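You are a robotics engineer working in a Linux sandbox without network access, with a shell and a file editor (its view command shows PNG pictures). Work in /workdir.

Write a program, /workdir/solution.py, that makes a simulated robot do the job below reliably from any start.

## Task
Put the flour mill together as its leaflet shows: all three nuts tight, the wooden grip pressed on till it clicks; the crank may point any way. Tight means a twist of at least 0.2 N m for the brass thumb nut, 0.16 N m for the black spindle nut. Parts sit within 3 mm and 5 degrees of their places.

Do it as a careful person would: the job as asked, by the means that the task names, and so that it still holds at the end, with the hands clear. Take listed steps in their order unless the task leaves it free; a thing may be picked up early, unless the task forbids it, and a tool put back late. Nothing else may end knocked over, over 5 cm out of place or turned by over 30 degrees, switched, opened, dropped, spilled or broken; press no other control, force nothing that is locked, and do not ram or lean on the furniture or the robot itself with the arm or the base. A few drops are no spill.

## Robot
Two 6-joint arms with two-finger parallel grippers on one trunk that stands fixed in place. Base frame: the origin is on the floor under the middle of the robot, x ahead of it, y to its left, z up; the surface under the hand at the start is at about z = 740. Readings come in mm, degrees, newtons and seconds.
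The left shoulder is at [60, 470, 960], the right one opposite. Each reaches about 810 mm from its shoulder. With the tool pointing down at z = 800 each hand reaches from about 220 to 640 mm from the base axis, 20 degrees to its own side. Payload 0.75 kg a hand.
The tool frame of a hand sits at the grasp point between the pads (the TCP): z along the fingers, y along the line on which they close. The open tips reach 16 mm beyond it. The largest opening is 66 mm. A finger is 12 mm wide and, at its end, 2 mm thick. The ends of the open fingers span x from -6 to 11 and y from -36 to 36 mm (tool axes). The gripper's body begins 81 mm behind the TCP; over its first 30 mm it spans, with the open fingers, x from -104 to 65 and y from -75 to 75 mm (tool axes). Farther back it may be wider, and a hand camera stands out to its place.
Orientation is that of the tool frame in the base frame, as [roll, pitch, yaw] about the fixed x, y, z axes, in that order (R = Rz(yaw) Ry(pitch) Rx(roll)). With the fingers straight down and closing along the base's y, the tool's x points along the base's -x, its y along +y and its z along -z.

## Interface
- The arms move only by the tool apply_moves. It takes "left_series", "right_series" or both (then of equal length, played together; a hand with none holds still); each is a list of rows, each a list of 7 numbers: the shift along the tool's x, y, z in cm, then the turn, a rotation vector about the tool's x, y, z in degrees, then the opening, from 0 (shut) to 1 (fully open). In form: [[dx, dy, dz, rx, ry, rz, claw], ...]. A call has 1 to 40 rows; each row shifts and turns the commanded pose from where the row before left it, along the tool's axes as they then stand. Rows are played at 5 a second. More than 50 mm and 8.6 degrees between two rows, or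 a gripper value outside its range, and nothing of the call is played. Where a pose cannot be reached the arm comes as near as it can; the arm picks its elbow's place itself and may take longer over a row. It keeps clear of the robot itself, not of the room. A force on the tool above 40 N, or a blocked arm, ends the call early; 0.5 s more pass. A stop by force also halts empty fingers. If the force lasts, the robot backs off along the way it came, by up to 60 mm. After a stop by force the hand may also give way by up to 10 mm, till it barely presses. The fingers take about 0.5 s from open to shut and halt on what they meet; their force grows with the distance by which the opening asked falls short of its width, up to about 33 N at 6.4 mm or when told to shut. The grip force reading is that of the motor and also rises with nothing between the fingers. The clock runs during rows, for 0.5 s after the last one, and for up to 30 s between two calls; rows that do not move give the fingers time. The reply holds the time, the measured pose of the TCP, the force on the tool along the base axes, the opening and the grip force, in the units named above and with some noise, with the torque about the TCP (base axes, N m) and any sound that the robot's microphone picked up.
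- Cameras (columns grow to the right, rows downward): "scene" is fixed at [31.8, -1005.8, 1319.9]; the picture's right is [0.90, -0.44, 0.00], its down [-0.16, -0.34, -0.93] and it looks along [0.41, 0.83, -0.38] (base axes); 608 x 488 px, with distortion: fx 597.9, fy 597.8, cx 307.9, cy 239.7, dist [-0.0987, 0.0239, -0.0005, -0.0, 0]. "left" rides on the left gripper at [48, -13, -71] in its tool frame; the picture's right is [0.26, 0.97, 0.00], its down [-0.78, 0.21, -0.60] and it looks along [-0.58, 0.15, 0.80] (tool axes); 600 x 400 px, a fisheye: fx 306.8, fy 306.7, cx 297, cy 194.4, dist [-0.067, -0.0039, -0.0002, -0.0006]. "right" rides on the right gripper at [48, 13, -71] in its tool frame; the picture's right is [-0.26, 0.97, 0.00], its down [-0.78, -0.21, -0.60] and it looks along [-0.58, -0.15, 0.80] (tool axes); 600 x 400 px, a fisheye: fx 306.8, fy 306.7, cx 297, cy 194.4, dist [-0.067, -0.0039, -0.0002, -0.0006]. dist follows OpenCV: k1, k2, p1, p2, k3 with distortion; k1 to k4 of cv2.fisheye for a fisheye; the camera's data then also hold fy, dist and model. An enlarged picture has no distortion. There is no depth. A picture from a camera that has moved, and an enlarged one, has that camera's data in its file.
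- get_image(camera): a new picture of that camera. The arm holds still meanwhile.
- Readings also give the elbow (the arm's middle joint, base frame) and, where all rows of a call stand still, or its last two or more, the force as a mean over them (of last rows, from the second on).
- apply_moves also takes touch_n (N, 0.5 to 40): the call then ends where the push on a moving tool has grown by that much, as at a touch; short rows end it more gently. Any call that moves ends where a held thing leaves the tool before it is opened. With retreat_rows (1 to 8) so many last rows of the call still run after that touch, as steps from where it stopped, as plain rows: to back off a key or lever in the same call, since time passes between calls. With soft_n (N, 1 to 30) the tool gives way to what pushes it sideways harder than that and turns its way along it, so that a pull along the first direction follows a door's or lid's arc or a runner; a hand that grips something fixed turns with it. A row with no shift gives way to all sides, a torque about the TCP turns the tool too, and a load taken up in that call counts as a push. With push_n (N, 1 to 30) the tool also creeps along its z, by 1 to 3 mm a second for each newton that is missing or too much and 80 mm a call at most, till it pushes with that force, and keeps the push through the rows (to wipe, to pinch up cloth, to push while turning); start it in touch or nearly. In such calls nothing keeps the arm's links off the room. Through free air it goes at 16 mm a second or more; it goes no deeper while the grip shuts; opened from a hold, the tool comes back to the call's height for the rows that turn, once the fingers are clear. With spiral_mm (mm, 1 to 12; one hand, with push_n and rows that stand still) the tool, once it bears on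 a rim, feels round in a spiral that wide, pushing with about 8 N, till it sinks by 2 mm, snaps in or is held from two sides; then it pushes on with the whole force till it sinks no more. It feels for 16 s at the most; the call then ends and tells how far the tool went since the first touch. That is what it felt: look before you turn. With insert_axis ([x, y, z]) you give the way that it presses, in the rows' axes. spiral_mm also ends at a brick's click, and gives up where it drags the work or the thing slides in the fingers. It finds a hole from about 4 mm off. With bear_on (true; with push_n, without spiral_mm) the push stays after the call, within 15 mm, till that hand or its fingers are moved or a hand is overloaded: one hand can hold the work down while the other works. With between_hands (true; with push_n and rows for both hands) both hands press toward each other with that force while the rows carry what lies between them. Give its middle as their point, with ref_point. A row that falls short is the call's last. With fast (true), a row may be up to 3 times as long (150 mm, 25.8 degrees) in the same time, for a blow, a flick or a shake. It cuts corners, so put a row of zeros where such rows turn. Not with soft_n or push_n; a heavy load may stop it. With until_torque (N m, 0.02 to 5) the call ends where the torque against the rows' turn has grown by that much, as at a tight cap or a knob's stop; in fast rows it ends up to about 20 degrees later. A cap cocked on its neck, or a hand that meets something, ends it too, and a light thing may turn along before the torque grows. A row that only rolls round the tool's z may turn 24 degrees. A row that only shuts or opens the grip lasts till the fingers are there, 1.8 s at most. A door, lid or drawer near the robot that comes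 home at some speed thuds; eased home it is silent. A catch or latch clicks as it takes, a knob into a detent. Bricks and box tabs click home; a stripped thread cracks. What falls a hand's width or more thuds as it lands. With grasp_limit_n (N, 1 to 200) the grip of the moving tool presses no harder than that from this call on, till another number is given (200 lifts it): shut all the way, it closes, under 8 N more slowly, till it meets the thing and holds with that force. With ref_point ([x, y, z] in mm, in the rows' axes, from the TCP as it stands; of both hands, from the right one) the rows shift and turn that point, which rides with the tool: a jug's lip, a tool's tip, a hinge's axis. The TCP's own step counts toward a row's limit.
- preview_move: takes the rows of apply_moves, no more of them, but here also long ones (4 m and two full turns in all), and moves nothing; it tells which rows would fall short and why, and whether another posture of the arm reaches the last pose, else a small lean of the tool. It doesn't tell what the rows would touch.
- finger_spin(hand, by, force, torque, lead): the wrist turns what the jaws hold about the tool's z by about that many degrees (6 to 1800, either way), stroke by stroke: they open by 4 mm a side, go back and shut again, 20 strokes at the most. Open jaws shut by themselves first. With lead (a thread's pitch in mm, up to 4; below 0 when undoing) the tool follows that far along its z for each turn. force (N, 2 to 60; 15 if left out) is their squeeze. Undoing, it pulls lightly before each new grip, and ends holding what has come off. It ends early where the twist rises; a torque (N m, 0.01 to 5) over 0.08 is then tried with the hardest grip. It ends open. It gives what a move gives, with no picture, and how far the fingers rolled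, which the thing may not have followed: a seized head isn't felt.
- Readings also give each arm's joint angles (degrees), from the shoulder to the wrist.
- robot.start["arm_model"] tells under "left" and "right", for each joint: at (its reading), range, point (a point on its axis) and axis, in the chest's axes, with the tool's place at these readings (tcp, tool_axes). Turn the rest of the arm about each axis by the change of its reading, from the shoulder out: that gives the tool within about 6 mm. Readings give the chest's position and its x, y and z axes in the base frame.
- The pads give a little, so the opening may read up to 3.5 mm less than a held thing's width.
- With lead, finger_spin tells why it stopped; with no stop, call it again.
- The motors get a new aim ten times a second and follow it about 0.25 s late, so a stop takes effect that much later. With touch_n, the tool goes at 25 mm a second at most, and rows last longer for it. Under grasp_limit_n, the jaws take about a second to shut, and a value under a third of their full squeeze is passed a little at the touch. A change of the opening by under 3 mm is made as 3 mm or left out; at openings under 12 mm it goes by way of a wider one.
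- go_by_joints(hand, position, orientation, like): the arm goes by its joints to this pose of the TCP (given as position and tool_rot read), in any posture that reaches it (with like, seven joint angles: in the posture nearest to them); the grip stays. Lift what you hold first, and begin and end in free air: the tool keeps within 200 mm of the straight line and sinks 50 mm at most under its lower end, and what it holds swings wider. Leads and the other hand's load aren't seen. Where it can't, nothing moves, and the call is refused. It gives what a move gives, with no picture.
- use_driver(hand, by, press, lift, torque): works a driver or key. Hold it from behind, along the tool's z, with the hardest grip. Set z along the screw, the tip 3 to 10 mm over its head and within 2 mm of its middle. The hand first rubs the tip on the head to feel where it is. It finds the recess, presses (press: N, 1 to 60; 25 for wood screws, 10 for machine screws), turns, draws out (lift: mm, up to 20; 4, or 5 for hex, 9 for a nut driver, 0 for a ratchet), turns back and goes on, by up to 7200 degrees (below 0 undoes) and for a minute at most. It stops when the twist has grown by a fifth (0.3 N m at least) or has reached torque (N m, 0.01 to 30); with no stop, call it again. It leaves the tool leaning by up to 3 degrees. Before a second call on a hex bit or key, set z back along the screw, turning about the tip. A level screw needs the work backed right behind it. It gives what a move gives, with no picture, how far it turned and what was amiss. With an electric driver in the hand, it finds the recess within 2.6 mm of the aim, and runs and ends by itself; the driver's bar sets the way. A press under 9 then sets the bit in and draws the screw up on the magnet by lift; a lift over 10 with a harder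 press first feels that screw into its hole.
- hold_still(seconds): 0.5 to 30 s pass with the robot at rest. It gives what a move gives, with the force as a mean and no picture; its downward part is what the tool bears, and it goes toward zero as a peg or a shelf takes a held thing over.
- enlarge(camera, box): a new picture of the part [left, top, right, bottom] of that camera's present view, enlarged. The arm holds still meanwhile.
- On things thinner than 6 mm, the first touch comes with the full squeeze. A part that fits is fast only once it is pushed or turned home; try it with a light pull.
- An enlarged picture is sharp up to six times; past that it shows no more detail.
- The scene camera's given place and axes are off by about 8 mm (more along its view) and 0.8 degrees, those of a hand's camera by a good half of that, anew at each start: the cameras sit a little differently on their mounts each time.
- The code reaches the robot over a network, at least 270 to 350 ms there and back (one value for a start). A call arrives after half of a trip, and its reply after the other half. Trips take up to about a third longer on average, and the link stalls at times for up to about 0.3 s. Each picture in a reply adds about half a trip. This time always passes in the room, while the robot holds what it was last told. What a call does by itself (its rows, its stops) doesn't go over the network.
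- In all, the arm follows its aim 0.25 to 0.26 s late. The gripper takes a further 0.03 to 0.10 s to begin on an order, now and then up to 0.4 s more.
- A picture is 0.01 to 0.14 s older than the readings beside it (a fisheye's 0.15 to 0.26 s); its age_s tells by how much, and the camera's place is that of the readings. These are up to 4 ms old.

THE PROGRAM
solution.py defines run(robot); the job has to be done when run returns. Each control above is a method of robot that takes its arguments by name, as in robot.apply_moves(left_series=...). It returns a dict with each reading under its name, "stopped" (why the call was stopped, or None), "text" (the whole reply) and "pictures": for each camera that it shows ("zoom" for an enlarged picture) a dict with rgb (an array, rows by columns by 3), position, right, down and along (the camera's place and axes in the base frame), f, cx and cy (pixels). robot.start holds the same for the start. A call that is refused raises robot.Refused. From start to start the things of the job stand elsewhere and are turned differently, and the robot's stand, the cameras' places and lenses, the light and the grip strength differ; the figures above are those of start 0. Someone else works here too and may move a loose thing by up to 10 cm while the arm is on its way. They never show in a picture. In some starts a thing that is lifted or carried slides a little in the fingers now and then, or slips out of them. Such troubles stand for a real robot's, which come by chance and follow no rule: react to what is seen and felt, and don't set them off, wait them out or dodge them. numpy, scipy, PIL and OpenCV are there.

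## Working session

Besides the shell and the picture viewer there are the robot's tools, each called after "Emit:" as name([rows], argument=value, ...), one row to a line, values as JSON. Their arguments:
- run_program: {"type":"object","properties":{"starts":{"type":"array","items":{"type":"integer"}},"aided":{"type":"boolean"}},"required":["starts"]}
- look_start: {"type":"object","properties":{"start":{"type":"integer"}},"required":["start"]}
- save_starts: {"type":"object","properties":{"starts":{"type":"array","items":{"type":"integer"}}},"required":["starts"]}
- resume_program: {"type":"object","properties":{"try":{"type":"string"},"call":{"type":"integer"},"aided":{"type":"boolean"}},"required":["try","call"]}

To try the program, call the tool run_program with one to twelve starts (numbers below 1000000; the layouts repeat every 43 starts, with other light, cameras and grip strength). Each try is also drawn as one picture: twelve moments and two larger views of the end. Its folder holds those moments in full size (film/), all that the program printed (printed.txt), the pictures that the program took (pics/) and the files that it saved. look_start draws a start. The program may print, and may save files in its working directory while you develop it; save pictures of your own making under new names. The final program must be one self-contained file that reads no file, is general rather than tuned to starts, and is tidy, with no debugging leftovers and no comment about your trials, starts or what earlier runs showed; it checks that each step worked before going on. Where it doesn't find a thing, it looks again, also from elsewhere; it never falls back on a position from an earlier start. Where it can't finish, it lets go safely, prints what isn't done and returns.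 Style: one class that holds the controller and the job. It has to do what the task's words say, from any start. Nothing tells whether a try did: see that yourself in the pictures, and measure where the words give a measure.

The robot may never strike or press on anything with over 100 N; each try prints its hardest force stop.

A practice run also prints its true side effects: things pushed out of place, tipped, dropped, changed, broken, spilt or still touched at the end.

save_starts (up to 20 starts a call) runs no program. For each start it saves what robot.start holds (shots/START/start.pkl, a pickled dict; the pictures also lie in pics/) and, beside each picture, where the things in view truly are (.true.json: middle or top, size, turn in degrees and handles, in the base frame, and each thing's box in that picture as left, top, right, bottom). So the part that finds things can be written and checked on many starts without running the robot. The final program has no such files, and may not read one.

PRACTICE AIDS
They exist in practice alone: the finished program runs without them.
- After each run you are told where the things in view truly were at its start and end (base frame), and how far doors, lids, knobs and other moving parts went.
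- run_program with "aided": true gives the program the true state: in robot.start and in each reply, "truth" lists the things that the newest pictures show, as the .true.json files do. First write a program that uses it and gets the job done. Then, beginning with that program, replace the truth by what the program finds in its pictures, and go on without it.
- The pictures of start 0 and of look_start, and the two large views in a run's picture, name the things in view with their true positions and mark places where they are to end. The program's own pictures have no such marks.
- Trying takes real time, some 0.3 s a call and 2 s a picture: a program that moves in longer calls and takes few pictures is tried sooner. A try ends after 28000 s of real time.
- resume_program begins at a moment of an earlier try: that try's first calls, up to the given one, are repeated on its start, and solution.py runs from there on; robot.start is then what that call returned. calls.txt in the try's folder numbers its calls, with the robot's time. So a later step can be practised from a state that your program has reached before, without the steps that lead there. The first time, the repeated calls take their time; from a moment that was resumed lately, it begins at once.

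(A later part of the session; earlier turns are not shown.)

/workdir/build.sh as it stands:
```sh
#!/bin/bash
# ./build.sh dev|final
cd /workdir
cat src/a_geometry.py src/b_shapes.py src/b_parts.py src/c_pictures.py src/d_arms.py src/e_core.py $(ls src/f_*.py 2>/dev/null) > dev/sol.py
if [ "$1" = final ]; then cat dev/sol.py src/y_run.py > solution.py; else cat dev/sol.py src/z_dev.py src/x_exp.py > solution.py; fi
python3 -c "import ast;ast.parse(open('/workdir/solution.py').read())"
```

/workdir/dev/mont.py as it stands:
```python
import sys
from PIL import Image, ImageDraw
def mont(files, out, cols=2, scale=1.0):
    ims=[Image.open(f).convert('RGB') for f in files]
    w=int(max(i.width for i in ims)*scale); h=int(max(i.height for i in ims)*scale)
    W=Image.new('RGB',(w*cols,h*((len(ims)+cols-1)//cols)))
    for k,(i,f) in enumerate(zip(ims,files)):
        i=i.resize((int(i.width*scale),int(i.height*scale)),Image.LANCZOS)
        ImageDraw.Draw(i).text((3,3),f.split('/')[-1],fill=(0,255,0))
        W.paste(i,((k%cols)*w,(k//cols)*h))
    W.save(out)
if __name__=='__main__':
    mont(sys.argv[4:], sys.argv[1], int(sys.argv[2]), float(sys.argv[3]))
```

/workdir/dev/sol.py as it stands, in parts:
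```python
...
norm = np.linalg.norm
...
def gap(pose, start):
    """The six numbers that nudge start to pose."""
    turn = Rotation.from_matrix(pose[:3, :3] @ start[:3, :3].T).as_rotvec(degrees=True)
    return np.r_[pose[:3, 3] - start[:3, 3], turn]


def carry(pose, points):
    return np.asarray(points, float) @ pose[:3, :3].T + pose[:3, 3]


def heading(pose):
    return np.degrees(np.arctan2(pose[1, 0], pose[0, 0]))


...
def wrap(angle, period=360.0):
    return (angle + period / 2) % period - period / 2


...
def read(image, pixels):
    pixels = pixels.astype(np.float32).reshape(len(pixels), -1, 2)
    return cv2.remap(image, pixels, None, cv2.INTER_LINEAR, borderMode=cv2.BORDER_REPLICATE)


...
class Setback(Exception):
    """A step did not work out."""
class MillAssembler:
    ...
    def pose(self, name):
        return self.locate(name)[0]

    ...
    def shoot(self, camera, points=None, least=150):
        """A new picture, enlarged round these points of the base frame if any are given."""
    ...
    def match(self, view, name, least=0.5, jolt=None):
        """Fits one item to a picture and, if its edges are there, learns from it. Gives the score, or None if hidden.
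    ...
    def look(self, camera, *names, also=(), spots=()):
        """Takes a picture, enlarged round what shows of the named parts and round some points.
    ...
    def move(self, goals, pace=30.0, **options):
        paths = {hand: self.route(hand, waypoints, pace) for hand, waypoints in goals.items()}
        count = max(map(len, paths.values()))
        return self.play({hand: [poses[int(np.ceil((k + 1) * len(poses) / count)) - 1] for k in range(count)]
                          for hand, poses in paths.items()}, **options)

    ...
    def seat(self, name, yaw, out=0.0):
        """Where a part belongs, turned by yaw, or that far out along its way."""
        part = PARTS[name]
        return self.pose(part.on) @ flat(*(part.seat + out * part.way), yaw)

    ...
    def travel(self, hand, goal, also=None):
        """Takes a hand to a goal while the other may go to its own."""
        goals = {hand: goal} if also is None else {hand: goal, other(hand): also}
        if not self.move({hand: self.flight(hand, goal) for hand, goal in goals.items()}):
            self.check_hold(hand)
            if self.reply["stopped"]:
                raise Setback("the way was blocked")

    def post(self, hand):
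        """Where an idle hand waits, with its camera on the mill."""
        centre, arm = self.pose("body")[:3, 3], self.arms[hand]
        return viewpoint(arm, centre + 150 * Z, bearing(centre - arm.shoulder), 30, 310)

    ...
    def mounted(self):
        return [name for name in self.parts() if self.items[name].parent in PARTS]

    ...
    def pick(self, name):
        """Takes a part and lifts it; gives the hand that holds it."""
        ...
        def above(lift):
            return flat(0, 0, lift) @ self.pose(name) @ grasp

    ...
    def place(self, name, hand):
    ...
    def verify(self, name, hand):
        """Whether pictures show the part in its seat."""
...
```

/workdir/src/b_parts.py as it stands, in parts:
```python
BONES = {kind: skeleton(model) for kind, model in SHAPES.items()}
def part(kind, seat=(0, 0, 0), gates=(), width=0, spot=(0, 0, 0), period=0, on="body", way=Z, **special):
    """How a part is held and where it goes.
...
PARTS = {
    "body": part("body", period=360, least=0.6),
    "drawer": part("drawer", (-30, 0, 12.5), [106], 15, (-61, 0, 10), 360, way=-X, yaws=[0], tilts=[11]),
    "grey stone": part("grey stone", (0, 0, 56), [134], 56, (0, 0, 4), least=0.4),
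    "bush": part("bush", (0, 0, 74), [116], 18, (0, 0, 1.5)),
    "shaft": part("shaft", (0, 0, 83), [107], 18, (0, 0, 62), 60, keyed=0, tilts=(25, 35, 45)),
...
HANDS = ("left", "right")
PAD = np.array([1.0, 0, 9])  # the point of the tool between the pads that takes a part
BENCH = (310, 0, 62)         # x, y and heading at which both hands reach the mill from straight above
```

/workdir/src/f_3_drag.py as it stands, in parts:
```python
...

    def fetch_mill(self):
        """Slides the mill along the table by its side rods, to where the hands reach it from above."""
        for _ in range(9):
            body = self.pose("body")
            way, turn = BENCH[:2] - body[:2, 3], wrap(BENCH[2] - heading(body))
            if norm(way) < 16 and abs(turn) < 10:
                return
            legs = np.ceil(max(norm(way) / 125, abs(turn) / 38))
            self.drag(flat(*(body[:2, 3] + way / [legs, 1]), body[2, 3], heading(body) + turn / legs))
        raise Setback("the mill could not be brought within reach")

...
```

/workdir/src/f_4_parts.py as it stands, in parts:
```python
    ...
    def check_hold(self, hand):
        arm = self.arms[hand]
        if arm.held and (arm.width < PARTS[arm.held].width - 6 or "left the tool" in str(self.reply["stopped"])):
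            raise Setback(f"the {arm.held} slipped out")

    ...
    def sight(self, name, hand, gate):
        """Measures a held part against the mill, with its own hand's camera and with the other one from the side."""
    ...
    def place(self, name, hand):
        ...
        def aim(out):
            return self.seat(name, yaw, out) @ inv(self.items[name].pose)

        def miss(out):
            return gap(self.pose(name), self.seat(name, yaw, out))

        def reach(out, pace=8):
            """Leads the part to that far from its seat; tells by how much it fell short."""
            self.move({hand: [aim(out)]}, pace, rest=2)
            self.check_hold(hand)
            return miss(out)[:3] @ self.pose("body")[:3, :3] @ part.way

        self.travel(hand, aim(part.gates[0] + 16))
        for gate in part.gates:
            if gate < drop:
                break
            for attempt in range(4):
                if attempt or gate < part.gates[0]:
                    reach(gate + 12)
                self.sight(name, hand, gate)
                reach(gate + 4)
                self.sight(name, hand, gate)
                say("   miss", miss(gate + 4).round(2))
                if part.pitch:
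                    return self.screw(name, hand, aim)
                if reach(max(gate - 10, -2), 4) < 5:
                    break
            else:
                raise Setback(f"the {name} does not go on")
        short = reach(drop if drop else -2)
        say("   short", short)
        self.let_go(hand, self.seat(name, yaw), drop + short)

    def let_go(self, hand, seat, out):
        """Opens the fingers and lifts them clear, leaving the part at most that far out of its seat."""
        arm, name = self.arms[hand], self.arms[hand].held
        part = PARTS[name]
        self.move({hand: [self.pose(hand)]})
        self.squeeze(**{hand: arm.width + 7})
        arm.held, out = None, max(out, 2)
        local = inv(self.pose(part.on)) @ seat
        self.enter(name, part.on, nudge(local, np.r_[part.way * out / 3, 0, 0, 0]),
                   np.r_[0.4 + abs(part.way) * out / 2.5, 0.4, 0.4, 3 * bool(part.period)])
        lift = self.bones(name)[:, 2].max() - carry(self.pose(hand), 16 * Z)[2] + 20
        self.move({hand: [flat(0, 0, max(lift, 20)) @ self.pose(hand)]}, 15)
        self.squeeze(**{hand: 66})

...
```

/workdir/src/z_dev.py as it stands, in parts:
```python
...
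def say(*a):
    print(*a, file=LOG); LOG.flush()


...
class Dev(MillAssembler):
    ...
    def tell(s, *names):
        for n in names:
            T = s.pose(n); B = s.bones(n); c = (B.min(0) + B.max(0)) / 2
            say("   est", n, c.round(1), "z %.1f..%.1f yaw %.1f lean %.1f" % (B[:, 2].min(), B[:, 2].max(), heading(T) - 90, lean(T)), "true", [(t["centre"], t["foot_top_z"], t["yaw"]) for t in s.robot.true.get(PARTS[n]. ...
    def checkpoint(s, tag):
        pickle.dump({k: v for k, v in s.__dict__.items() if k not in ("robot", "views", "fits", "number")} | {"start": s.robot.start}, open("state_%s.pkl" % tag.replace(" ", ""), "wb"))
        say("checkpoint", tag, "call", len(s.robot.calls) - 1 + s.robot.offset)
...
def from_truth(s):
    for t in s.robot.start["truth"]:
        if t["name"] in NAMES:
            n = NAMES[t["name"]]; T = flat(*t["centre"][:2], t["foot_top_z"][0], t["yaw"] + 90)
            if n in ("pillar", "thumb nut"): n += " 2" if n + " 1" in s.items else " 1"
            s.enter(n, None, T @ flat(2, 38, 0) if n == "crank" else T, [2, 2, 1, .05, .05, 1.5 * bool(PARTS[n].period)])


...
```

```bash
cd /workdir && head -30 runs/020_start1/log.txt | cut -c1-220
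```

```text
right 0 62 777 first bad x 235 right hand would fall short: row 21, 22, 23, 24, 25, 26, 27, 28, 29, 30, 31, 32, 33, 34, 35, 36, 37 (row 21: the arm would meet the other arm; short by 6.0 mm and 0.0 degrees; no clear post
right 0 62 800 first bad x 230 right hand would fall short: row 22, 23, 24, 25, 26, 27, 28, 29, 30, 31, 32, 33, 34, 35, 36, 37 (row 22: the arm would meet the other arm; short by 5.0 mm and 0.0 degrees; no clear posture 
right 0 90 777 first bad x 225 right hand would fall short: row 23, 24, 25, 26, 27, 28, 29, 30, 31, 32, 33, 34, 35, 36, 37 (row 23: the arm would meet the robot's body; short by 7.0 mm and 0.0 degrees; no clear posture r
right 0 90 800 first bad x 220 right hand would fall short: row 24, 25, 26, 27, 28, 29, 30, 31, 32, 33, 34, 35, 36, 37 (row 24: the arm would meet the robot's body; short by 5.0 mm and 0.0 degrees; no clear posture reach
right 0 30 777 first bad x 225 right hand would fall short: row 23, 24, 25, 26, 27, 28, 29, 30, 31, 32, 33, 34, 35, 36, 37 (row 23: the arm would meet the other arm; short by 7.0 mm and 0.0 degrees; no clear posture reac
right 0 30 800 first bad x 270 right hand would fall short: row 14, 15, 16, 17, 18, 19, 20, 21, 22, 23, 24, 25, 26, 27, 28, 29, 30, 31, 32, 33, 34, 35, 36, 37 (row 14: the arm would meet the other arm; short by 7.0 mm an
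right 100 62 777 first bad x 235 right hand would fall short: row 21, 22, 23, 24, 25, 26, 27, 28, 29, 30, 31, 32, 33, 34, 35, 36, 37 (row 21: the arm would meet the robot's body; short by 7.0 mm and 0.0 degrees; no clear
right 100 62 800 first bad x 225 right hand would fall short: row 23, 24, 25, 26, 27, 28, 29, 30, 31, 32, 33, 34, 35, 36, 37 (row 23: the arm would meet the robot's body; short by 6.0 mm and 0.0 degrees; no clear posture
right 100 90 777 first bad x 230 right hand would fall short: row 22, 23, 24, 25, 26, 27, 28, 29, 30, 31, 32, 33, 34, 35, 36, 37 (row 22: the arm would meet the robot's body; short by 3.0 mm and 0.0 degrees; no clear pos
right 100 90 800 first bad x 220 right hand would fall short: row 24, 25, 26, 27, 28, 29, 30, 31, 32, 33, 34, 35, 36, 37 (row 24: the arm would meet the robot's body; short by 7.0 mm and 0.0 degrees; no clear posture rea
right 100 30 777 first bad x 220 right hand would fall short: row 24, 25, 26, 27, 28, 29, 30, 31, 32, 33, 34, 35, 36, 37 (row 24: the arm would meet the robot's body; short by 5.0 mm and 0.0 degrees; no clear posture rea
right 100 30 800 first bad x 205 right hand would fall short: row 27, 28, 29, 30, 31, 32, 33, 34, 35, 36, 37 (row 27: the arm would meet the robot's body; short by 7.0 mm and 0.0 degrees; no clear posture reaches the las
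right 200 62 777 first bad x 240 right hand would fall short: row 20, 21, 22, 23, 24, 25, 26, 27, 28, 29, 30, 31, 32, 33, 34, 35, 36, 37 (row 20: the arm would meet the robot's body; short by 3.0 mm and 0.0 degrees; no c
right 200 62 800 first bad x 230 right hand would fall short: row 22, 23, 24, 25, 26, 27, 28, 29, 30, 31, 32, 33, 34, 35, 36, 37 (row 22: the arm would meet the robot's body; short by 3.0 mm and 0.0 degrees; no clear pos
right 200 90 777 first bad x 230 right hand would fall short: row 22, 23, 24, 25, 26, 27, 28, 29, 30, 31, 32, 33, 34, 35, 36, 37 (row 22: the arm would meet the robot's body; short by 4.0 mm and 0.0 degrees; no clear pos
right 200 90 800 first bad x 225 right hand would fall short: row 23, 24, 25, 26, 27, 28, 29, 30, 31, 32, 33, 34, 35, 36, 37 (row 23: the arm would meet the robot's body; short by 4.0 mm and 0.0 degrees; no clear posture
right 200 30 777 first bad x 220 right hand would fall short: row 24, 25, 26, 27, 28, 29, 30, 31, 32, 33, 34, 35, 36, 37 (row 24: the arm would meet the robot's body; short by 6.0 mm and 0.0 degrees; no clear posture rea
right 200 30 800 first bad x 210 right hand would fall short: row 26, 27, 28, 29, 30, 31, 32, 33, 34, 35, 36, 37 (row 26: the arm would meet the robot's body; short by 4.0 mm and 0.0 degrees; no clear posture reaches the
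right 300 62 777 first bad x 240 right hand would fall short: row 20, 21, 22, 23, 24, 25, 26, 27, 28, 29, 30, 31, 32, 33, 34, 35, 36, 37 (row 20: the arm would meet the robot's body; short by 4.0 mm and 0.0 degrees; no c
right 300 62 800 first bad x 230 right hand would fall short: row 22, 23, 24, 25, 26, 27, 28, 29, 30, 31, 32, 33, 34, 35, 36, 37 (row 22: the arm would meet the robot's body; short by 6.0 mm and 0.0 degrees; no clear pos
right 300 90 777 first bad x 230 right hand would fall short: row 22, 23, 24, 25, 26, 27, 28, 29, 30, 31, 32, 33, 34, 35, 36, 37 (row 22: the arm would meet the robot's body; short by 5.0 mm and 0.0 degrees; no clear pos
right 300 90 800 first bad x 225 right hand would fall short: row 23, 24, 25, 26, 27, 28, 29, 30, 31, 32, 33, 34, 35, 36, 37 (row 23: the arm would meet the robot's body; short by 6.0 mm and 0.0 degrees; no clear posture
right 300 30 777 first bad x 220 right hand would fall short: row 24, 25, 26, 27, 28, 29, 30, 31, 32, 33, 34, 35, 36, 37 (row 24: the arm would meet the robot's body; short by 7.0 mm and 0.0 degrees; no clear posture rea
right 300 30 800 first bad x 210 right hand would fall short: row 26, 27, 28, 29, 30, 31, 32, 33, 34, 35, 36, 37 (row 26: the arm would meet the robot's body; short by 5.0 mm and 0.0 degrees; no clear posture reaches the
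left flaws [ 0.96  0.59 -0.23 -3.01  0.24 -1.8   0.3   0.61  1.1   0.4   0.23  2.68 -2.73 -0.49  0.01 -0.14  0.03 -0.11 -0.  ] mount [ 3.27 -2.37 -0.53 -0.81 -0.29 -0.55]
right flaws [ 0.42 -0.01  0.26 -1.87  1.32 -1.5   3.41  1.76  2.5  -0.26  0.24 -5.5  -3.57  0.52  0.    0.15 -0.09  0.05 -0.03] mount [-4.45  1.   -4.78 -0.11  0.22 -0.12]
cpu 0.506532976
```

```bash
cd /workdir
python3 - <<'EOF'
import re
p='/workdir/src/f_3_drag.py'; s=open(p).read()
s=s.replace('''    def fetch_mill(self):
        """Slides the mill along the table by its side rods, to where the hands reach it from above."""''','''    def fetch_mill(self, stand):
        """Slides the mill along the table by its side rods, to an x, y and heading."""''')
s=s.replace("way, turn = BENCH[:2] - body[:2, 3], wrap(BENCH[2] - heading(body))","way, turn = stand[:2] - body[:2, 3], wrap(stand[2] - heading(body))")
s=s.replace("if norm(way) < 16 and abs(turn) < 10:","if norm(way) < 15 and abs(turn) < 8:")
open(p,'w').write(s)
p='/workdir/src/b_parts.py'; s=open(p).read()
s=s.replace("BENCH = (310, 0, 62) ","DOCK = (400, 10, 60)         # x, y and heading of the mill that leave room in front of it for the drawer\nBENCH = (305, 0, 62) ")
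open(p,'w').write(s)
EOF
cat > src/x_exp.py <<'EOF'
def experiment(s):
    if not s.resumed:
        from_truth(s)
        s.move({h: [s.post(h)] for h in HANDS})
        for h in HANDS:
            v = s.shoot(h, carry(s.pose(h), [(0, -50, 16), (0, 50, 16), (0, 0, -20)])); s.match(v, h + " fingers")
            s.look(h, "body")
        s.fetch_mill(DOCK); s.tell("body"); s.checkpoint("body")
    for n in list(PARTS)[1:11]:
        if n in s.mounted(): continue
        h = s.pick(n); s.tell(n); s.place(n, h); ok = s.verify(n, h); s.tell(n, "body")
        if n == "drawer": s.fetch_mill(BENCH); s.tell(n, "body")
        s.checkpoint(n)
        if not ok: break
EOF
./build.sh dev
```

```text
(no output)
```

Emit:
run_program(starts=[1], aided=true)

```text
start 1: the program ran to its end; ended at 147 s after 86 calls; force stops 0; side effects: mill drawer is still touched; picture: runs/021_start1/film.png
truly, at the start (base frame, mm): red mill body middle [535.0, 21.0, 835.0], turned -125.0 degrees; flour drawer middle [500.0, -155.0, 767.0], turned -90.0 degrees; grey millstone middle [443.0, 204.0, 759.0], turned -87.0 degrees; brass bush middle [516.0, 338.0, 754.0], turned -87.0 degrees; drive shaft middle [658.0, 201.0, 798.0], turned -87.0 degrees; beige millstone middle [437.0, 314.0, 760.0], turned -87.0 degrees; wooden stone casing middle [553.0, 208.0, 771.0], turned -87.0 degrees; copper hopper middle [624.0, 326.0, 770.0], turned -87.0 degrees; black pillar middle [677.0, -180.0, 791.0], turned -90.0 degrees; black pillar middle [677.0, -280.0, 791.0], turned -90.0 degrees; red bridge bar middle [620.0, -230.0, 762.0], turned -90.0 degrees; mill crank middle [558.0, -278.0, 765.0], turned -90.0 degrees; brass thumb nut middle [500.0, -235.0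, 757.0], turned -90.0 degrees; brass thumb nut middle [500.0, -305.0, 757.0], turned -90.0 degrees; black spindle nut middle [440.0, -235.0, 758.0], turned -90.0 degrees; wooden crank grip middle [440.0, -305.0, 770.0], turned -90.0 degrees
truly, at the end (base frame, mm): red mill body middle [396.0, 5.0, 835.0], turned -27.0 degrees; flour drawer middle [335.0, -114.0, 767.0], turned -29.0 degrees; grey millstone middle [443.0, 204.0, 759.0], turned -87.0 degrees; brass bush middle [516.0, 338.0, 754.0], turned -87.0 degrees; drive shaft middle [658.0, 201.0, 798.0], turned -87.0 degrees; beige millstone middle [437.0, 314.0, 760.0], turned -87.0 degrees; wooden stone casing middle [553.0, 208.0, 771.0], turned -87.0 degrees; copper hopper middle [624.0, 326.0, 770.0], turned -87.0 degrees; black pillar middle [677.0, -180.0, 791.0], turned -90.0 degrees; black pillar middle [677.0, -280.0, 791.0], turned -90.0 degrees; red bridge bar middle [620.0, -230.0, 762.0], turned -90.0 degrees; mill crank middle [558.0, -278.0, 765.0], turned -90.0 degrees; brass thumb nut middle [500.0, -235.0, 757.0], turned -90.0 degrees; brass thumb nut middle [500.0, -305.0, 757.0], turned -90.0 degrees; black spindle nut middle [440.0, -235.0, 758.0], turned -90.0 degrees; wooden crank grip middle [440.0, -305.0, 770.0], turned -90.0 degrees
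Traceback (most recent call last):
  File "solution.py", line 1253, in run
    try: experiment(job)
         ~~~~~~~~~~^^^^^
  File "solution.py", line 1266, in experiment
    h = s.pick(n); s.tell(n); s.place(n, h); ok = s.verify(n, h); s.tell(n, "body")
                              ~~~~~~~^^^^^^
  File "solution.py", line 1231, in outer
    try: return inner(s, *a, **k)
                ~~~~~^^^^^^^^^^^^
  File "solution.py", line 1110, in place
    raise Setback(f"the {name} does not go on")
<run_path>.Setback: the drawer does not go on
```

```bash
cd /workdir && sed -n '/> place/,$p' runs/021_start1/log.txt | cut -c1-200 | head -60
```

```text
> place #58 t102 drawer right
   #59 right to [ 296. -185.  778.] err [ 0.4  3.6  2.   0.8 -0.6  0.5] F [2. 2. 3.] w 15.0
   v020 right drawer        ok  0.97 n 221 u2.6 [ 0.5  0.2 -0.3  0.1  0.1 -0. ] 0.2s
   v020 right body          ok  0.79 n 500 u2.1 [-1.5 -0.6  1.6 -0.1 -0.   0.1] 0.2s
   v021 left  drawer        ok  0.90 n 469 u1.4 [-0.1 -0.3 -0.2 -0.2 -0.1  0. ] 0.2s
   v021 left  body          ok  0.86 n 340 u2.5 [ 1.   0.9 -0.2  0.2  0.  -0.1] 0.1s
   #62 right to [ 302. -173.  778.] err [ 0.1 -2.2 -0.7 -0.3  0.  -0.4] F [-4. -5.  1.] w 15.0
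   v022 right drawer        ok  0.96 n 222 u1.0 [ 0.2  0.  -0.1  0.   0.   0. ] 0.2s
   v022 right body          ok  0.81 n 496 u1.0 [ 0.1 -0.3 -0.2 -0.   0.  -0. ] 0.2s
   v023 left  drawer        ok  0.89 n 422 u1.1 [ 0.  -0.2 -0.  -0.1 -0.1 -0. ] 0.1s
   v023 left  body          ok  0.82 n 367 u0.6 [-0.   0.2  0.1  0.   0.  -0. ] 0.1s
   miss [-0.24 -2.24 -1.03 -0.25  0.04 -0.28]
   #65 right to [ 308. -161.  778.] err [-3.2 -7.6 -4.3 -1.5  1.  -0.6] F [ -8. -11.   5.] w 15.0
   #66 right to [ 298. -180.  778.] err [ 5.3  9.2  5.6  1.6 -1.4  0.8] F [ 5.  5. -4.] w 15.0
   v024 right drawer        ok  0.92 n 217 u3.4 [ 0.2 -0.2 -0.3  0.   0.2 -0. ] 0.2s
   v024 right body          ok  0.83 n 435 u1.8 [-0.1  0.1  0.5 -0.   0.  -0.1] 0.2s
   v025 left  drawer        ok  0.90 n 440 u1.7 [ 0.   0.2 -0.2 -0.1 -0.1  0. ] 0.1s
   v025 left  body          ok  0.87 n 389 u1.7 [ 0.1 -0.3  0.   0.   0.   0.1] 0.1s
   #69 right to [ 302. -173.  778.] err [-1.2 -1.7 -0.9 -0.2  0.3 -0.1] F [-2. -4.  1.] w 15.0
   v026 right drawer        ok  0.94 n 214 u0.9 [ 0.1 -0.  -0.   0.1  0.1  0. ] 0.2s
   v026 right body          ok  0.82 n 495 u1.2 [-0.2 -0.3 -0.4 -0.   0.  -0. ] 0.2s
   v027 left  drawer        ok  0.87 n 425 u1.8 [ 0.2 -0.1 -0.1 -0.1 -0.1  0.1] 0.1s
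   v027 left  body          ok  0.85 n 355 u1.1 [ 0.2  0.1  0.   0.   0.  -0. ] 0.1s
   miss [-1.4  -1.95 -1.06 -0.26  0.24  0.04]
   #72 right to [ 308. -161.  778.] err [-1.7 -9.4 -4.6 -1.3  0.7 -0. ] F [ -8. -14.   4.] w 15.0
   #73 right to [ 298. -180.  778.] err [ 4.2  9.4  4.6  1.3 -0.7 -0.1] F [ 4.  5. -5.] w 15.0
   v028 right drawer        JLT 0.97 n 178 u2.0 [ 3.3  3.1 -3.6 -0.5  0.4  0.3] 0.4s
   v028 right body          ok  0.82 n 472 u1.8 [ 0.1  0.3  0.4 -0.1  0.  -0.1] 0.2s
   v029 left  drawer        ok  0.89 n 468 u4.0 [-4.1 -4.4  2.6 -1.   0.1 -0.5] 0.2s
   v029 left  body          ok  0.85 n 386 u0.7 [-0.1 -0.2  0.1 -0.   0.   0. ] 0.1s
   #76 right to [ 301. -173.  777.] err [-1.1  0.1 -0.2  0.  -0.5 -0.2] F [0. 2. 3.] w 15.0
   v030 right drawer        ok  0.98 n 214 u0.8 [0.1 0.  0.  0.1 0.  0.1] 0.2s
   v030 right body          ok  0.80 n 509 u1.2 [-0.4  0.  -0.1 -0.   0.  -0. ] 0.1s
   v031 left  drawer        ok  0.89 n 421 u1.0 [ 0.3  0.  -0.1 -0.  -0.1  0. ] 0.1s
   v031 left  body          ok  0.85 n 361 u1.2 [0.2 0.  0.  0.  0.  0. ] 0.1s
   miss [-1.18  0.24  0.13  0.11 -0.46 -0.19]
   #79 right to [ 308. -160.  777.] err [-2.9 -8.2 -4.5 -1.4  1.1  0.9] F [ -9. -14.   5.] w 15.0
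   #80 right to [ 298. -180.  777.] err [ 3.4  8.6  4.4  1.3 -0.5 -0.5] F [ 4.  6. -5.] w 15.0
   v032 right drawer        ok  0.98 n 213 u4.9 [-0.2 -0.  -0.4 -0.3  0.1  0.2] 0.1s
   v032 right body          ok  0.82 n 445 u0.8 [ 0.1  0.   0.2 -0.   0.  -0.1] 0.2s
   v033 left  drawer        ok  0.90 n 446 u1.2 [-0.2 -0.  -0.1 -0.1 -0.1  0. ] 0.1s
   v033 left  body          ok  0.85 n 379 u1.1 [ 0.1 -0.1  0.   0.   0.   0. ] 0.1s
   #83 right to [ 301. -173.  777.] err [-0.9 -1.4 -1.  -0.  -0.1 -0.4] F [-3. -4.  2.] w 15.0
   v034 right drawer        ok  0.97 n 212 u0.9 [-0.   0.  -0.1  0.   0.1  0.1] 0.1s
   v034 right body          ok  0.80 n 507 u0.9 [-0.3  0.  -0.1  0.  -0.  -0. ] 0.1s
   v035 left  drawer        ok  0.88 n 426 u1.4 [ 0.4 -0.   0.1 -0.  -0.1  0. ] 0.1s
   v035 left  body          ok  0.81 n 362 u0.3 [0.  0.1 0.  0.  0.  0. ] 0.1s
   miss [-0.83 -1.39 -0.96 -0.07 -0.13 -0.31]
   #86 right to [ 308. -160.  777.] err [-3.5 -7.8 -3.9 -1.4  1.1 -0.4] F [-10. -12.   4.] w 15.0
! Setback in place the drawer does not go on
Traceback (most recent call last):
  File "solution.py", line 1253, in run
    try: experiment(job)
         ~~~~~~~~~~^^^^^
  File "solution.py", line 1266, in experiment
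    h = s.pick(n); s.tell(n); s.place(n, h); ok = s.verify(n, h); s.tell(n, "body")
                              ~~~~~~~^^^^^^
  File "solution.py", line 1231, in outer
    try: return inner(s, *a, **k)
                ~~~~~^^^^^^^^^^^^
```

```bash
cd /workdir/runs/021_start1 && python3 ../../dev/mont.py /tmp/m.png 2 1 v030.jpg v031.jpg v034.jpg v035.jpg
```

```text
(no output)
```

View /tmp/m.png

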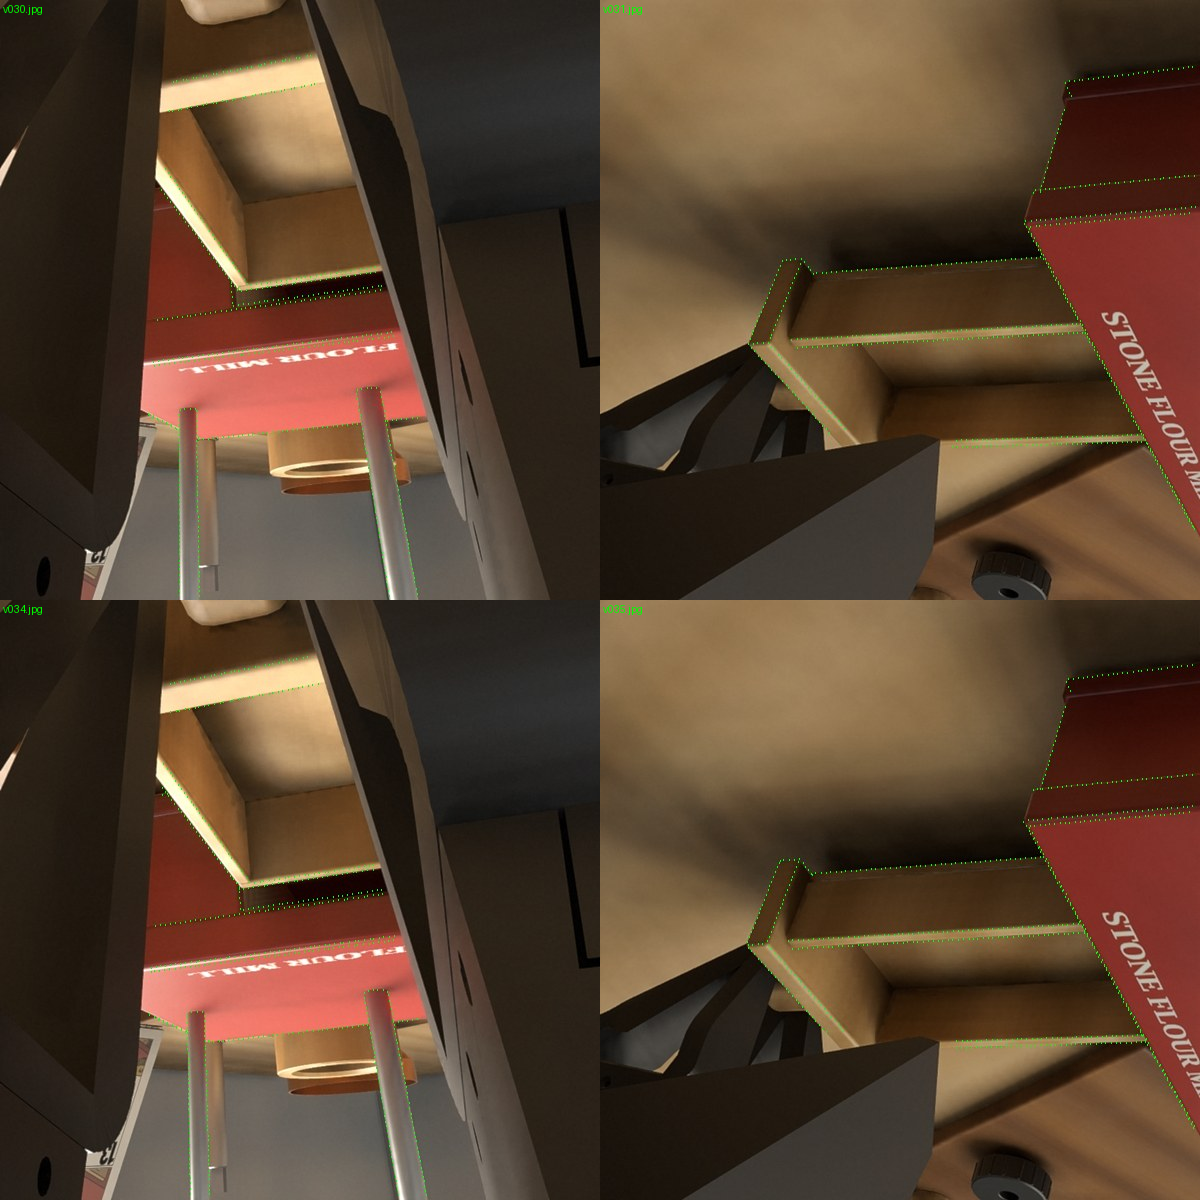

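```bash
cd /workdir && python3 - <<'EOF'
p='/workdir/src/b_parts.py'; s=open(p).read()
s=s.replace("(-30, 0, 12.5), [106]","(-30, 0, 13.7), [106]")
open(p,'w').write(s)
p='/workdir/src/f_4_parts.py'; s=open(p).read()
a=s.index("        def miss(out):"); b=s.index("    def let_go")
s=s[:a]+'''        def miss(out):
            """How far the part's leading end is from its aim: along the way, and across it."""
            way, nose = self.pose("body")[:3, :3] @ part.way, -part.way * (BONES[part.kind] @ -part.way).max()
            off = carry(self.pose(name), nose) - carry(self.seat(name, yaw, out), nose)
            return off @ way, norm(np.cross(off, way))

        def reach(out, pace=8, contact=False):
            """Leads the part to that far from its seat; tells by how much it fell short."""
            self.move({hand: [aim(out)]}, pace, rest=2, contact=contact)
            self.check_hold(hand)
            return miss(out)[0]

        def hover(out):
            for _ in range(5):
                reach(out)
                if miss(out)[1] < 0.6:
                    break

        self.travel(hand, aim(part.gates[0] + 16))
        for gate in part.gates:
            if gate < drop:
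                break
            for attempt in range(4):
                if attempt or gate < part.gates[0]:
                    reach(gate + 10)
                self.sight(name, hand, gate)
                reach(gate + 3)
                self.sight(name, hand, gate)
                hover(gate + 2)
                say("   miss", np.round(miss(gate + 2), 2), gap(self.pose(name), self.seat(name, yaw, gate + 2)).round(2))
                if part.pitch:
                    return self.screw(name, hand, aim)
                if reach(max(gate - 8, -2), 4, True) < 4:
                    break
            else:
                raise Setback(f"the {name} does not go on")
        short = reach(drop if drop else -2, 8, True)
        say("   short", short)
        self.let_go(hand, self.seat(name, yaw), drop + short)

'''+s[b:]
open(p,'w').write(s)
EOF
./build.sh dev; grep checkpoint runs/021_start1/log.txt; echo "/workdir/runs/021_start1/state_body.pkl 47" > resume.txt
```

```text
checkpoint body call 48
```

```bash
cd /workdir && echo "/workdir/runs/021_start1/state_body.pkl 48" > resume.txt
```

```text
(no output)
```

Emit:
resume_program(try="021_start1", call=48, aided=true)

```text
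start 1: the program ran to its end; ended at 388 s after 155 calls; force stops 0; side effects: none; picture: runs/022_start1/film.png
truly, at the start (base frame, mm): red mill body middle [535.0, 21.0, 835.0], turned -125.0 degrees; flour drawer middle [500.0, -155.0, 767.0], turned -90.0 degrees; grey millstone middle [443.0, 204.0, 759.0], turned -87.0 degrees; brass bush middle [516.0, 338.0, 754.0], turned -87.0 degrees; drive shaft middle [658.0, 201.0, 798.0], turned -87.0 degrees; beige millstone middle [437.0, 314.0, 760.0], turned -87.0 degrees; wooden stone casing middle [553.0, 208.0, 771.0], turned -87.0 degrees; copper hopper middle [624.0, 326.0, 770.0], turned -87.0 degrees; black pillar middle [677.0, -180.0, 791.0], turned -90.0 degrees; black pillar middle [677.0, -280.0, 791.0], turned -90.0 degrees; red bridge bar middle [620.0, -230.0, 762.0], turned -90.0 degrees; mill crank middle [558.0, -278.0, 765.0], turned -90.0 degrees; brass thumb nut middle [500.0, -235.0, 757.0], turned -90.0 degrees; brass thumb nut middle [500.0, -305.0, 757.0], turned -90.0 degrees; black spindle nut middle [440.0, -235.0, 758.0], turned -90.0 degrees; wooden crank grip middle [440.0, -305.0, 770.0], turned -90.0 degrees
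truly, at the end (base frame, mm): red mill body middle [302.0, -2.0, 835.0], turned -28.0 degrees; flour drawer middle [286.0, -31.0, 768.0], turned -28.0 degrees; grey millstone middle [302.0, -2.0, 804.0], turned -115.0 degrees; drive shaft middle [303.0, -2.0, 870.0], turned -158.0 degrees; beige millstone middle [302.0, -2.0, 823.0], turned -99.0 degrees; wooden stone casing middle [509.0, 254.0, 771.0], turned -89.0 degrees; copper hopper middle [623.0, 326.0, 770.0], turned -87.0 degrees; black pillar middle [677.0, -180.0, 791.0], turned -90.0 degrees; black pillar middle [677.0, -280.0, 791.0], turned -90.0 degrees; red bridge bar middle [620.0, -230.0, 762.0], turned -90.0 degrees; mill crank middle [558.0, -278.0, 765.0], turned -90.0 degrees; brass thumb nut middle [500.0, -235.0, 757.0], turned -90.0 degrees; brass thumb nut middle [500.0, -305.0, 757.0], turned -90.0 degrees; black spindle nut middle [440.0, -235.0, 758.0], turned -90.0 degrees; wooden crank grip middle [440.0, -305.0, 770.0], turned -90.0 degrees; crank board middle [555.0, -230.0, 752.0], turned -90.0 degrees
```

```bash
cd /workdir && grep -v "^   v.* ok " runs/022_start1/log.txt | cut -c1-170 | head -130
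```

```text
> pick #0 t81 drawer
   plan drawer right cost 15.1 tilt 11 swing -40 place 9.6 [0 0] 0.0s
   #1 right to [ 438. -155.  861.] err [ 1.6  2.9  4.   0.8 -0.8  0. ] F [1. 1. 4.] w 66.0
   #1 left  to [249. 149. 979.] err [ 1.5 -0.4  3.2 -0.5 -0.3  0.3] F [ 3. -6. -1.] w 65.6
   #3 right to [ 437. -155.  811.] err [ 1.4 -0.1  1.8  0.  -0.4 -0.2] F [2. 1. 2.] w 66.0
   #5 squeeze {'right': 35} [(35.0, 0.1)]
   #6 right to [ 437. -155.  778.] err [ 0.6  0.7  0.2  0.1 -0.2 -0.2] F [2. 0. 2.] w 35.0
   #7 squeeze {'right': 0} [(15.0, 32.2)]
   #8 right to [ 438. -154.  802.] err [-1.4 -0.6 -3.8 -0.5  0.8  0.1] F [ 1.  0. -6.] w 15.0
   est drawer [ 508.8 -154.9  788.9] z 770.9..807.0 yaw -90.4 lean 0.7 true [([498.0, -155.0, 788.0], [770.0, 806.0], -90.0)]
> place #9 t101 drawer right
   #10 right to [ 297. -183.  781.] err [-0.3  1.4  3.9  0.5 -0.4  0.2] F [1. 1. 3.] w 15.0
   #13 right to [ 303. -171.  781.] err [ 0.9 -0.1 -0.6 -0.3 -0.2 -0.2] F [-4. -5.  1.] w 15.0
   #16 right to [ 303. -170.  781.] err [ 0.3  0.6 -0.2  0.1  0.   0. ] F [ 0.  0. -2.] w 15.0
   miss [-0.67  0.1 ] [ 0.25  0.62 -0.13  0.08  0.01  0.01]
   #17 right to [ 308. -161.  781.] err [ 0.7 -1.  -0.5 -0.1 -0.2 -0.1] F [-4. -6.  2.] w 15.0 strain [ 0.1 -0.  -0.2  0.4  0.3 -0.2]
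   #18 right to [354. -73. 780.] err [-0.4 -2.1  1.4 -0.4  0.3  0.5] F [-12. -17.   9.] w 15.0 strain [ 0.3  0.2 -0.2  0.2 -0.4  0.5]
   short 2.259168135316781
   #19 right to [354. -75. 782.] err [ 0.1 -0.   0.1 -0.   0.  -0. ] F [-6. -9.  6.] w 15.0
   #20 squeeze {'right': 22.0} [(21.8, 0.1)]
   #21 right to [355. -75. 825.] err [-1.  -0.6 -2.9 -0.2  0.2 -0. ] F [ 0.  0. -5.] w 21.8
   #22 squeeze {'right': 66} [(65.6, 0.2)]
> verify #22 t129 drawer right
   seat drawer [np.True_, np.True_] [ 0.34 -0.24 -2.35] lean 1.0 yaw -0.2
   est drawer [384.3 -12.3 768.8] z 751.1..786.5 yaw -27.8 lean 1.0 true [([382.0, -21.0, 768.0], [751.0, 786.0], -27.0)]
   est body [395.6   5.6 837.9] z 745.2..930.6 yaw -27.6 lean 0.1 true [([397.0, 5.0, 835.0], [740.0, 930.0], -27.0)]
> fetch_mill #24 t129
> drag #24 t129
   #25 left  to [308.  52. 881.] err [ 1.5 -1.4 -2.4  0.2  0.2 -0.2] F [-0. -1.  3.] w 65.6
   #25 right to [471. -53. 881.] err [ 2.6  0.6  0.6  0.1 -0.3  0.1] F [2. 1. 2.] w 65.6
   #28 left  to [339.  35. 820.] err [ 0.7  2.1 -4.9  0.8  0.   0. ] F [-4.  5.  2.] w 35.7
   #28 right to [452. -24. 820.] err [-0.3 -0.9  0.1 -0.1 -0.   0.1] F [1. 0. 2.] w 35.7
   #29 squeeze {'left': 0, 'right': 0} [(5.8, 33.7), (5.8, 32.8)]
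   #30 left  to [312.  34. 823.] err [11.1  8.3 -7.7  0.9  0.3  2.1] F [  9. -10. -14.] w 5.8 strain [ 1.4 -1.1  0.3  0.2 -0.5 -0.7]
   #30 right to [425. -26. 823.] err [ 5.  -4.4 -5.3 -0.2 -0.3 -0.2] F [15. 12. -7.] w 5.8 strain [ 0.6 -0.5  0.   0.3  0.4  0.5]
   #31 left  to [280.  32. 823.] err [-3.7  5.3 -8.3  1.   0.8 -0.1] F [  6. -10. -17.] w 5.8 strain [ 1.3 -1.5 -0.5 -0.3 -0.3 -0.5]
   #31 right to [393. -28. 823.] err [-3.9  0.2 -6.9 -0.8  0.4  0.9] F [ 12.  10. -11.] w 5.8 strain [ 0.2 -1.3  0.4  0.8 -0.1  0.6]
   #32 left  to [248.  30. 823.] err [-6.2 -0.4 -7.6  0.7  0.3 -0.9] F [  5. -14. -23.] w 5.8 strain [ 0.6 -2.4 -0.6 -0.3  0.  -0.3]
   #32 right to [362. -30. 823.] err [-3.3 -0.6 -7.5 -0.8  0.9 -0. ] F [ 15.  14. -16.] w 5.8 strain [ 0.  -2.2  0.5  0.8 -0.3  0. ]
   #33 left  to [242.  30. 816.] err [-0.8  0.7 -0.2 -0.1 -0.1  0.2] F [ 3. -9. -7.] w 5.8
   #33 right to [358. -31. 816.] err [-1.   0.1  0.3 -0.1 -0.1  0. ] F [ 0.  0. -7.] w 5.8
   #34 squeeze {'left': 36, 'right': 36} [(35.7, 0.0), (35.7, 0.1)]
   #35 left  to [211.  47. 876.] err [ 0.7  0.8  0.4 -0.   0.2 -0.1] F [ 2. -7. -5.] w 35.7
   #35 right to [376. -59. 877.] err [-0.   0.8 -1.8 -0.2  0.3 -0.3] F [ 1.  1. -4.] w 35.7
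   #36 squeeze {'left': 66, 'right': 66} [(65.6, 0.1), (65.6, 0.0)]
   est drawer [289.4 -19.8 768.7] z 751.0..786.4 yaw -28.5 lean 0.9 true [([286.0, -31.0, 768.0], [751.0, 786.0], -28.0)]
   est body [300.9  -2.  837.9] z 745.2..930.6 yaw -28.4 lean 0.1 true [([302.0, -2.0, 835.0], [740.0, 930.0], -28.0)]
checkpoint drawer call 86
> pick #38 t156 grey stone
   plan grey stone left cost 20.2 tilt 0 swing -2 place 20.1 [280  48] 5.9s
   #39 left  to [444. 203. 844.] err [ 1.4 -0.7 -0.3  0.2  0.   0. ] F [-7.  6.  1.] w 65.6
   #39 right to [ 177. -165.  979.] err [-0.3 -0.1  4.2  1.3 -0.5 -0.1] F [3. 6. 0.] w 65.6
   #41 left  to [444. 205. 794.] err [ 1.8 -0.6  0.4 -0.1 -0.1 -0.5] F [ 2. -1.  2.] w 65.6
   #43 squeeze {'left': 66} [(65.6, 0.0)]
   #44 left  to [443. 205. 770.] err [ 1.   0.3  1.7 -0.1 -0.1  0. ] F [1. 0. 2.] w 65.6
   #45 left  to [443. 205. 770.] err [-0.2 -0.6  0.3 -0.1 -0.2  0.1] F [ 1. -1.  3.] w 65.6
   #46 squeeze {'left': 0} [(54.1, 33.4)]
   #47 left  to [443. 205. 795.] err [-2.6  0.5 -4.5  0.7  0.8  0.1] F [ 1.  0. -7.] w 54.1
   est grey stone [439.  205.5 779.6] z 771.0..788.2 yaw -86.9 lean 0.4 true [([439.0, 205.0, 779.0], [770.0, 789.0], -86.0)]
> place #48 t183 grey stone left
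   #49 left  to [302.  -3. 966.] err [-4.5  0.9  0.7 -0.1 -0.3 -0.4] F [-6. 12. -4.] w 54.1
   v017 left  drawer        REJ 0.43 n  32 u0.2 [ 0. -0.  0. -0. -0.  0.] 0.0s
   v018 right drawer        hidden
   #52 left  to [302.  -3. 953.] err [ 3.   1.2 -1.  -0.1 -0.2 -0.2] F [ 0. -2.  1.] w 54.1
   v019 left  drawer        REJ 0.50 n  34 u0.9 [-0.1 -0.1  0.1  0.   0.   0. ] 0.0s
   v020 right drawer        hidden
   #55 left  to [302.  -2. 952.] err [-0.2  0.   1.1  0.3 -0.1  0. ] F [-6. 11. -4.] w 54.1
   miss [1.06 0.24] [-0.21  0.11  1.06  0.29 -0.07  0.02]
   #56 left  to [302.  -2. 942.] err [ 1.7 -2.3  5.4 -0.6 -0.3 -0.1] F [ 3. -6. 10.] w 54.1 strain [ 0.   0.   1.2  0.  -0.4  0. ]
   #57 left  to [302.  -2. 960.] err [ 1.1 -1.8  2.  -0.5 -0.3  0.1] F [ 0.  2. -5.] w 54.1
   v021 left  grey stone    JLT 0.67 n 313 u1.2 [-0.9  1.5  0.4  8.8  5.5 -0. ] 0.4s
   v022 right drawer        hidden
   #60 left  to [301.  -1. 953.] err [ 0.7  0.  -3.8  0.2  0.1  0. ] F [  7. -13.   0.] w 54.1
   v023 left  drawer        REJ 0.47 n  41 u1.3 [ 0.   0.2 -0.2  0.1  0.   0. ] 0.0s
   v024 right drawer        hidden
   #63 left  to [301.  -1. 952.] err [0.3 1.1 0.4 0.3 0.2 0.5] F [ 2. -2. -4.] w 54.1
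   #64 left  to [301.  -1. 952.] err [-0.3 -0.9  1.3 -0.  -0.2 -0.3] F [ 4. -6. -3.] w 54.1
   #65 left  to [301.  -1. 952.] err [-0.5 -1.  -0.4 -0.3 -0.  -0. ] F [  7. -11.  -1.] w 53.7
   #66 left  to [301.  -1. 952.] err [-0.5  1.3  0.4  0.3  0.  -0.1] F [ 0. -2. -4.] w 53.7
   #67 left  to [301.  -1. 952.] err [ 0.  -0.3  1.4 -0.  -0.2 -0.1] F [-2.  2. -3.] w 53.7
   miss [1.36 0.34] [ 0.11 -0.32  1.36 -0.03 -0.2  -0.06]
   #68 left  to [301.  -1. 942.] err [ 0.6 -0.6  4.  -0.6 -0.1 -0. ] F [-0. -0.  2.] w 53.7 strain [ 0.   0.4  0.  -0.2  0.2  0. ]
   #69 left  to [301.  -1. 864.] err [ 0.8 -0.4 -0.3  0.   0.  -0.1] F [-1.  2.  4.] w 53.7 strain [ 0.1  0.2  0.3 -0.3 -0.   0.2]
   short -0.2767224376026201
   #70 left  to [301.  -1. 863.] err [-0.  -0.  -0.3 -0.   0.  -0. ] F [-1.  2.  2.] w 53.7
   #71 squeeze {'left': 60.7} [(60.9, 0.0)]
   #72 left  to [301.  -2. 883.] err [ 0.6 -1.7  1.9 -0.5 -0.2  0.2] F [ 0. -1. -5.] w 60.9
   #73 squeeze {'left': 66} [(65.6, 0.1)]
> verify #73 t228 grey stone left
   seat grey stone [np.True_, np.True_] [0.09 0.03 0.44] lean 0.3 yaw -90.0
   est grey stone [301.2  -2.2 805.6] z 797.1..814.1 yaw -118.4 lean 0.2 true [([302.0, -2.0, 804.0], [795.0, 813.0], -115.0)]
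   est body [301.2  -2.3 837.6] z 744.9..930.3 yaw -28.4 lean 0.1 true [([302.0, -2.0, 835.0], [740.0, 930.0], -28.0)]
checkpoint grey stone call 123
> pick #75 t228 bush
   plan bush left cost 15.1 tilt 0 swing -1 place 15.0 [250  32] 4.9s
   #76 left  to [517. 338. 835.] err [-0.5  2.6 -1.2 -0.2 -0.2  0.3] F [-9.  2.  1.] w 65.6
   #76 right to [ 177. -165.  979.] err [ 0.1 -1.3 -1.3 -0.4  0.2 -0.1] F [-2. -5. -2.] w 65.6
   #78 left  to [517. 339. 786.] err [ 0.4 -0.1  1.3  0.2  0.  -0.3] F [-3.  1.  6.] w 65.6
   #80 squeeze {'left': 38} [(37.7, 0.1)]
   #81 left  to [517. 339. 768.] err [ 1.  -0.9  1.5 -0.2  0.  -0.1] F [-1.  0.  2.] w 37.7
   #82 left  to [517. 339. 768.] err [ 0.7 -0.3  0.  -0.3 -0.2  0.2] F [2. 0. 2.] w 37.7
   #83 squeeze {'left': 0} [(16.7, 32.8)]
   #84 left  to [517. 339. 792.] err [-1.8  0.9 -2.6  0.3  0.5  0.1] F [ 0.  1. -6.] w 16.7
   est bush [513.9 340.4 777.8] z 773.5..782.1 yaw -86.9 lean 0.7 true [([514.0, 340.0, 777.0], [772.0, 781.0], -87.0)]
> place #85 t253 bush left
   #86 left  to [302.  -3. 962.] err [-0.7  0.3 -0.3  0.2 -0.1  0.2] F [-6. 11. -2.] w 16.7
   v030 left  drawer        REJ 0.45 n  48 u0.2 [ 0. -0. -0.  0.  0.  0.] 0.0s
   v031 right drawer        hidden
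   v031 right grey stone    hidden
   #89 left  to [302.  -3. 949.] err [ 2.5 -0.3  2.6 -0.1 -0.4 -0. ] F [ 0. -1.  3.] w 16.7
   v032 left  drawer        REJ 0.45 n  46 u0.3 [ 0. -0. -0.  0.  0.  0.] 0.0s
   v033 right drawer        hidden
   v033 right grey stone    hidden
   #92 left  to [302.  -3. 948.] err [ 1.6  0.4 -0.8  0.2 -0.2 -0.1] F [ 3. -5.  3.] w 16.7
   #93 left  to [302.  -3. 948.] err [-0.3  0.8 -5.   0.1  0.1 -0. ] F [  6. -12.  -0.] w 16.7
   #94 left  to [302.  -3. 948.] err [-0.1  0.6  0.9  0.2  0.2  0.1] F [-0.  0. -3.] w 16.7
   #95 left  to [302.  -3. 948.] err [ 0.1 -0.4  0.  -0.1  0.1  0. ] F [  7. -12.   2.] w 16.7
   miss [0.02 0.44] [ 0.11 -0.43  0.02 -0.08  0.09  0.03]
   #96 left  to [302.  -3. 938.] err [ 0.   0.9 -2.5  0.  -0.3 -0.1] F [-2.  2. -4.] w 16.7 strain [ 0.   0.  -0.9  0.3  0.7  0. ]
   #97 left  to [302.  -3. 862.] err [ 1.1 -0.4  6.4 -0.2  0.2  0. ] F [-0.  2.  3.] w 16.7 strain [ 0.   0.3 -0.1  0.  -0.3  0. ]
   short 6.3601010979297925
   #98 left  to [303.  -3. 869.] err [-0.2 -0.  -1.6 -0.1 -0.1 -0. ] F [ 2. -2.  2.] w 16.7
   #99 squeeze {'left': 23.7} [(23.5, 0.1)]
   #100 left  to [302.  -4. 886.] err [-1.7 -0.1 -2.4  0.3  0.2  0.2] F [ 1. -2. -4.] w 23.5
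   #101 squeeze {'left': 66} [(66.0, 0.1)]
> verify #101 t285 bush left
   v035 left  drawer        REJ 0.38 n  32 u0.3 [ 0.  0. -0.  0. -0.  0.] 0.0s
   seat bush [np.True_, np.True_] [-0.5  -0.18  0.51] lean 0.0 yaw -100.0
   est bush [301.6  -2.6 819.1] z 814.9..823.3 yaw -128.5 lean 0.1 true [([302.0, -3.0, 817.0], [813.0, 822.0], -130.0)]
   est body [301.7  -2.1 837.3] z 744.6..930.1 yaw -28.5 lean 0.1 true [([302.0, -2.0, 835.0], [740.0, 930.0], -28.0)]
```

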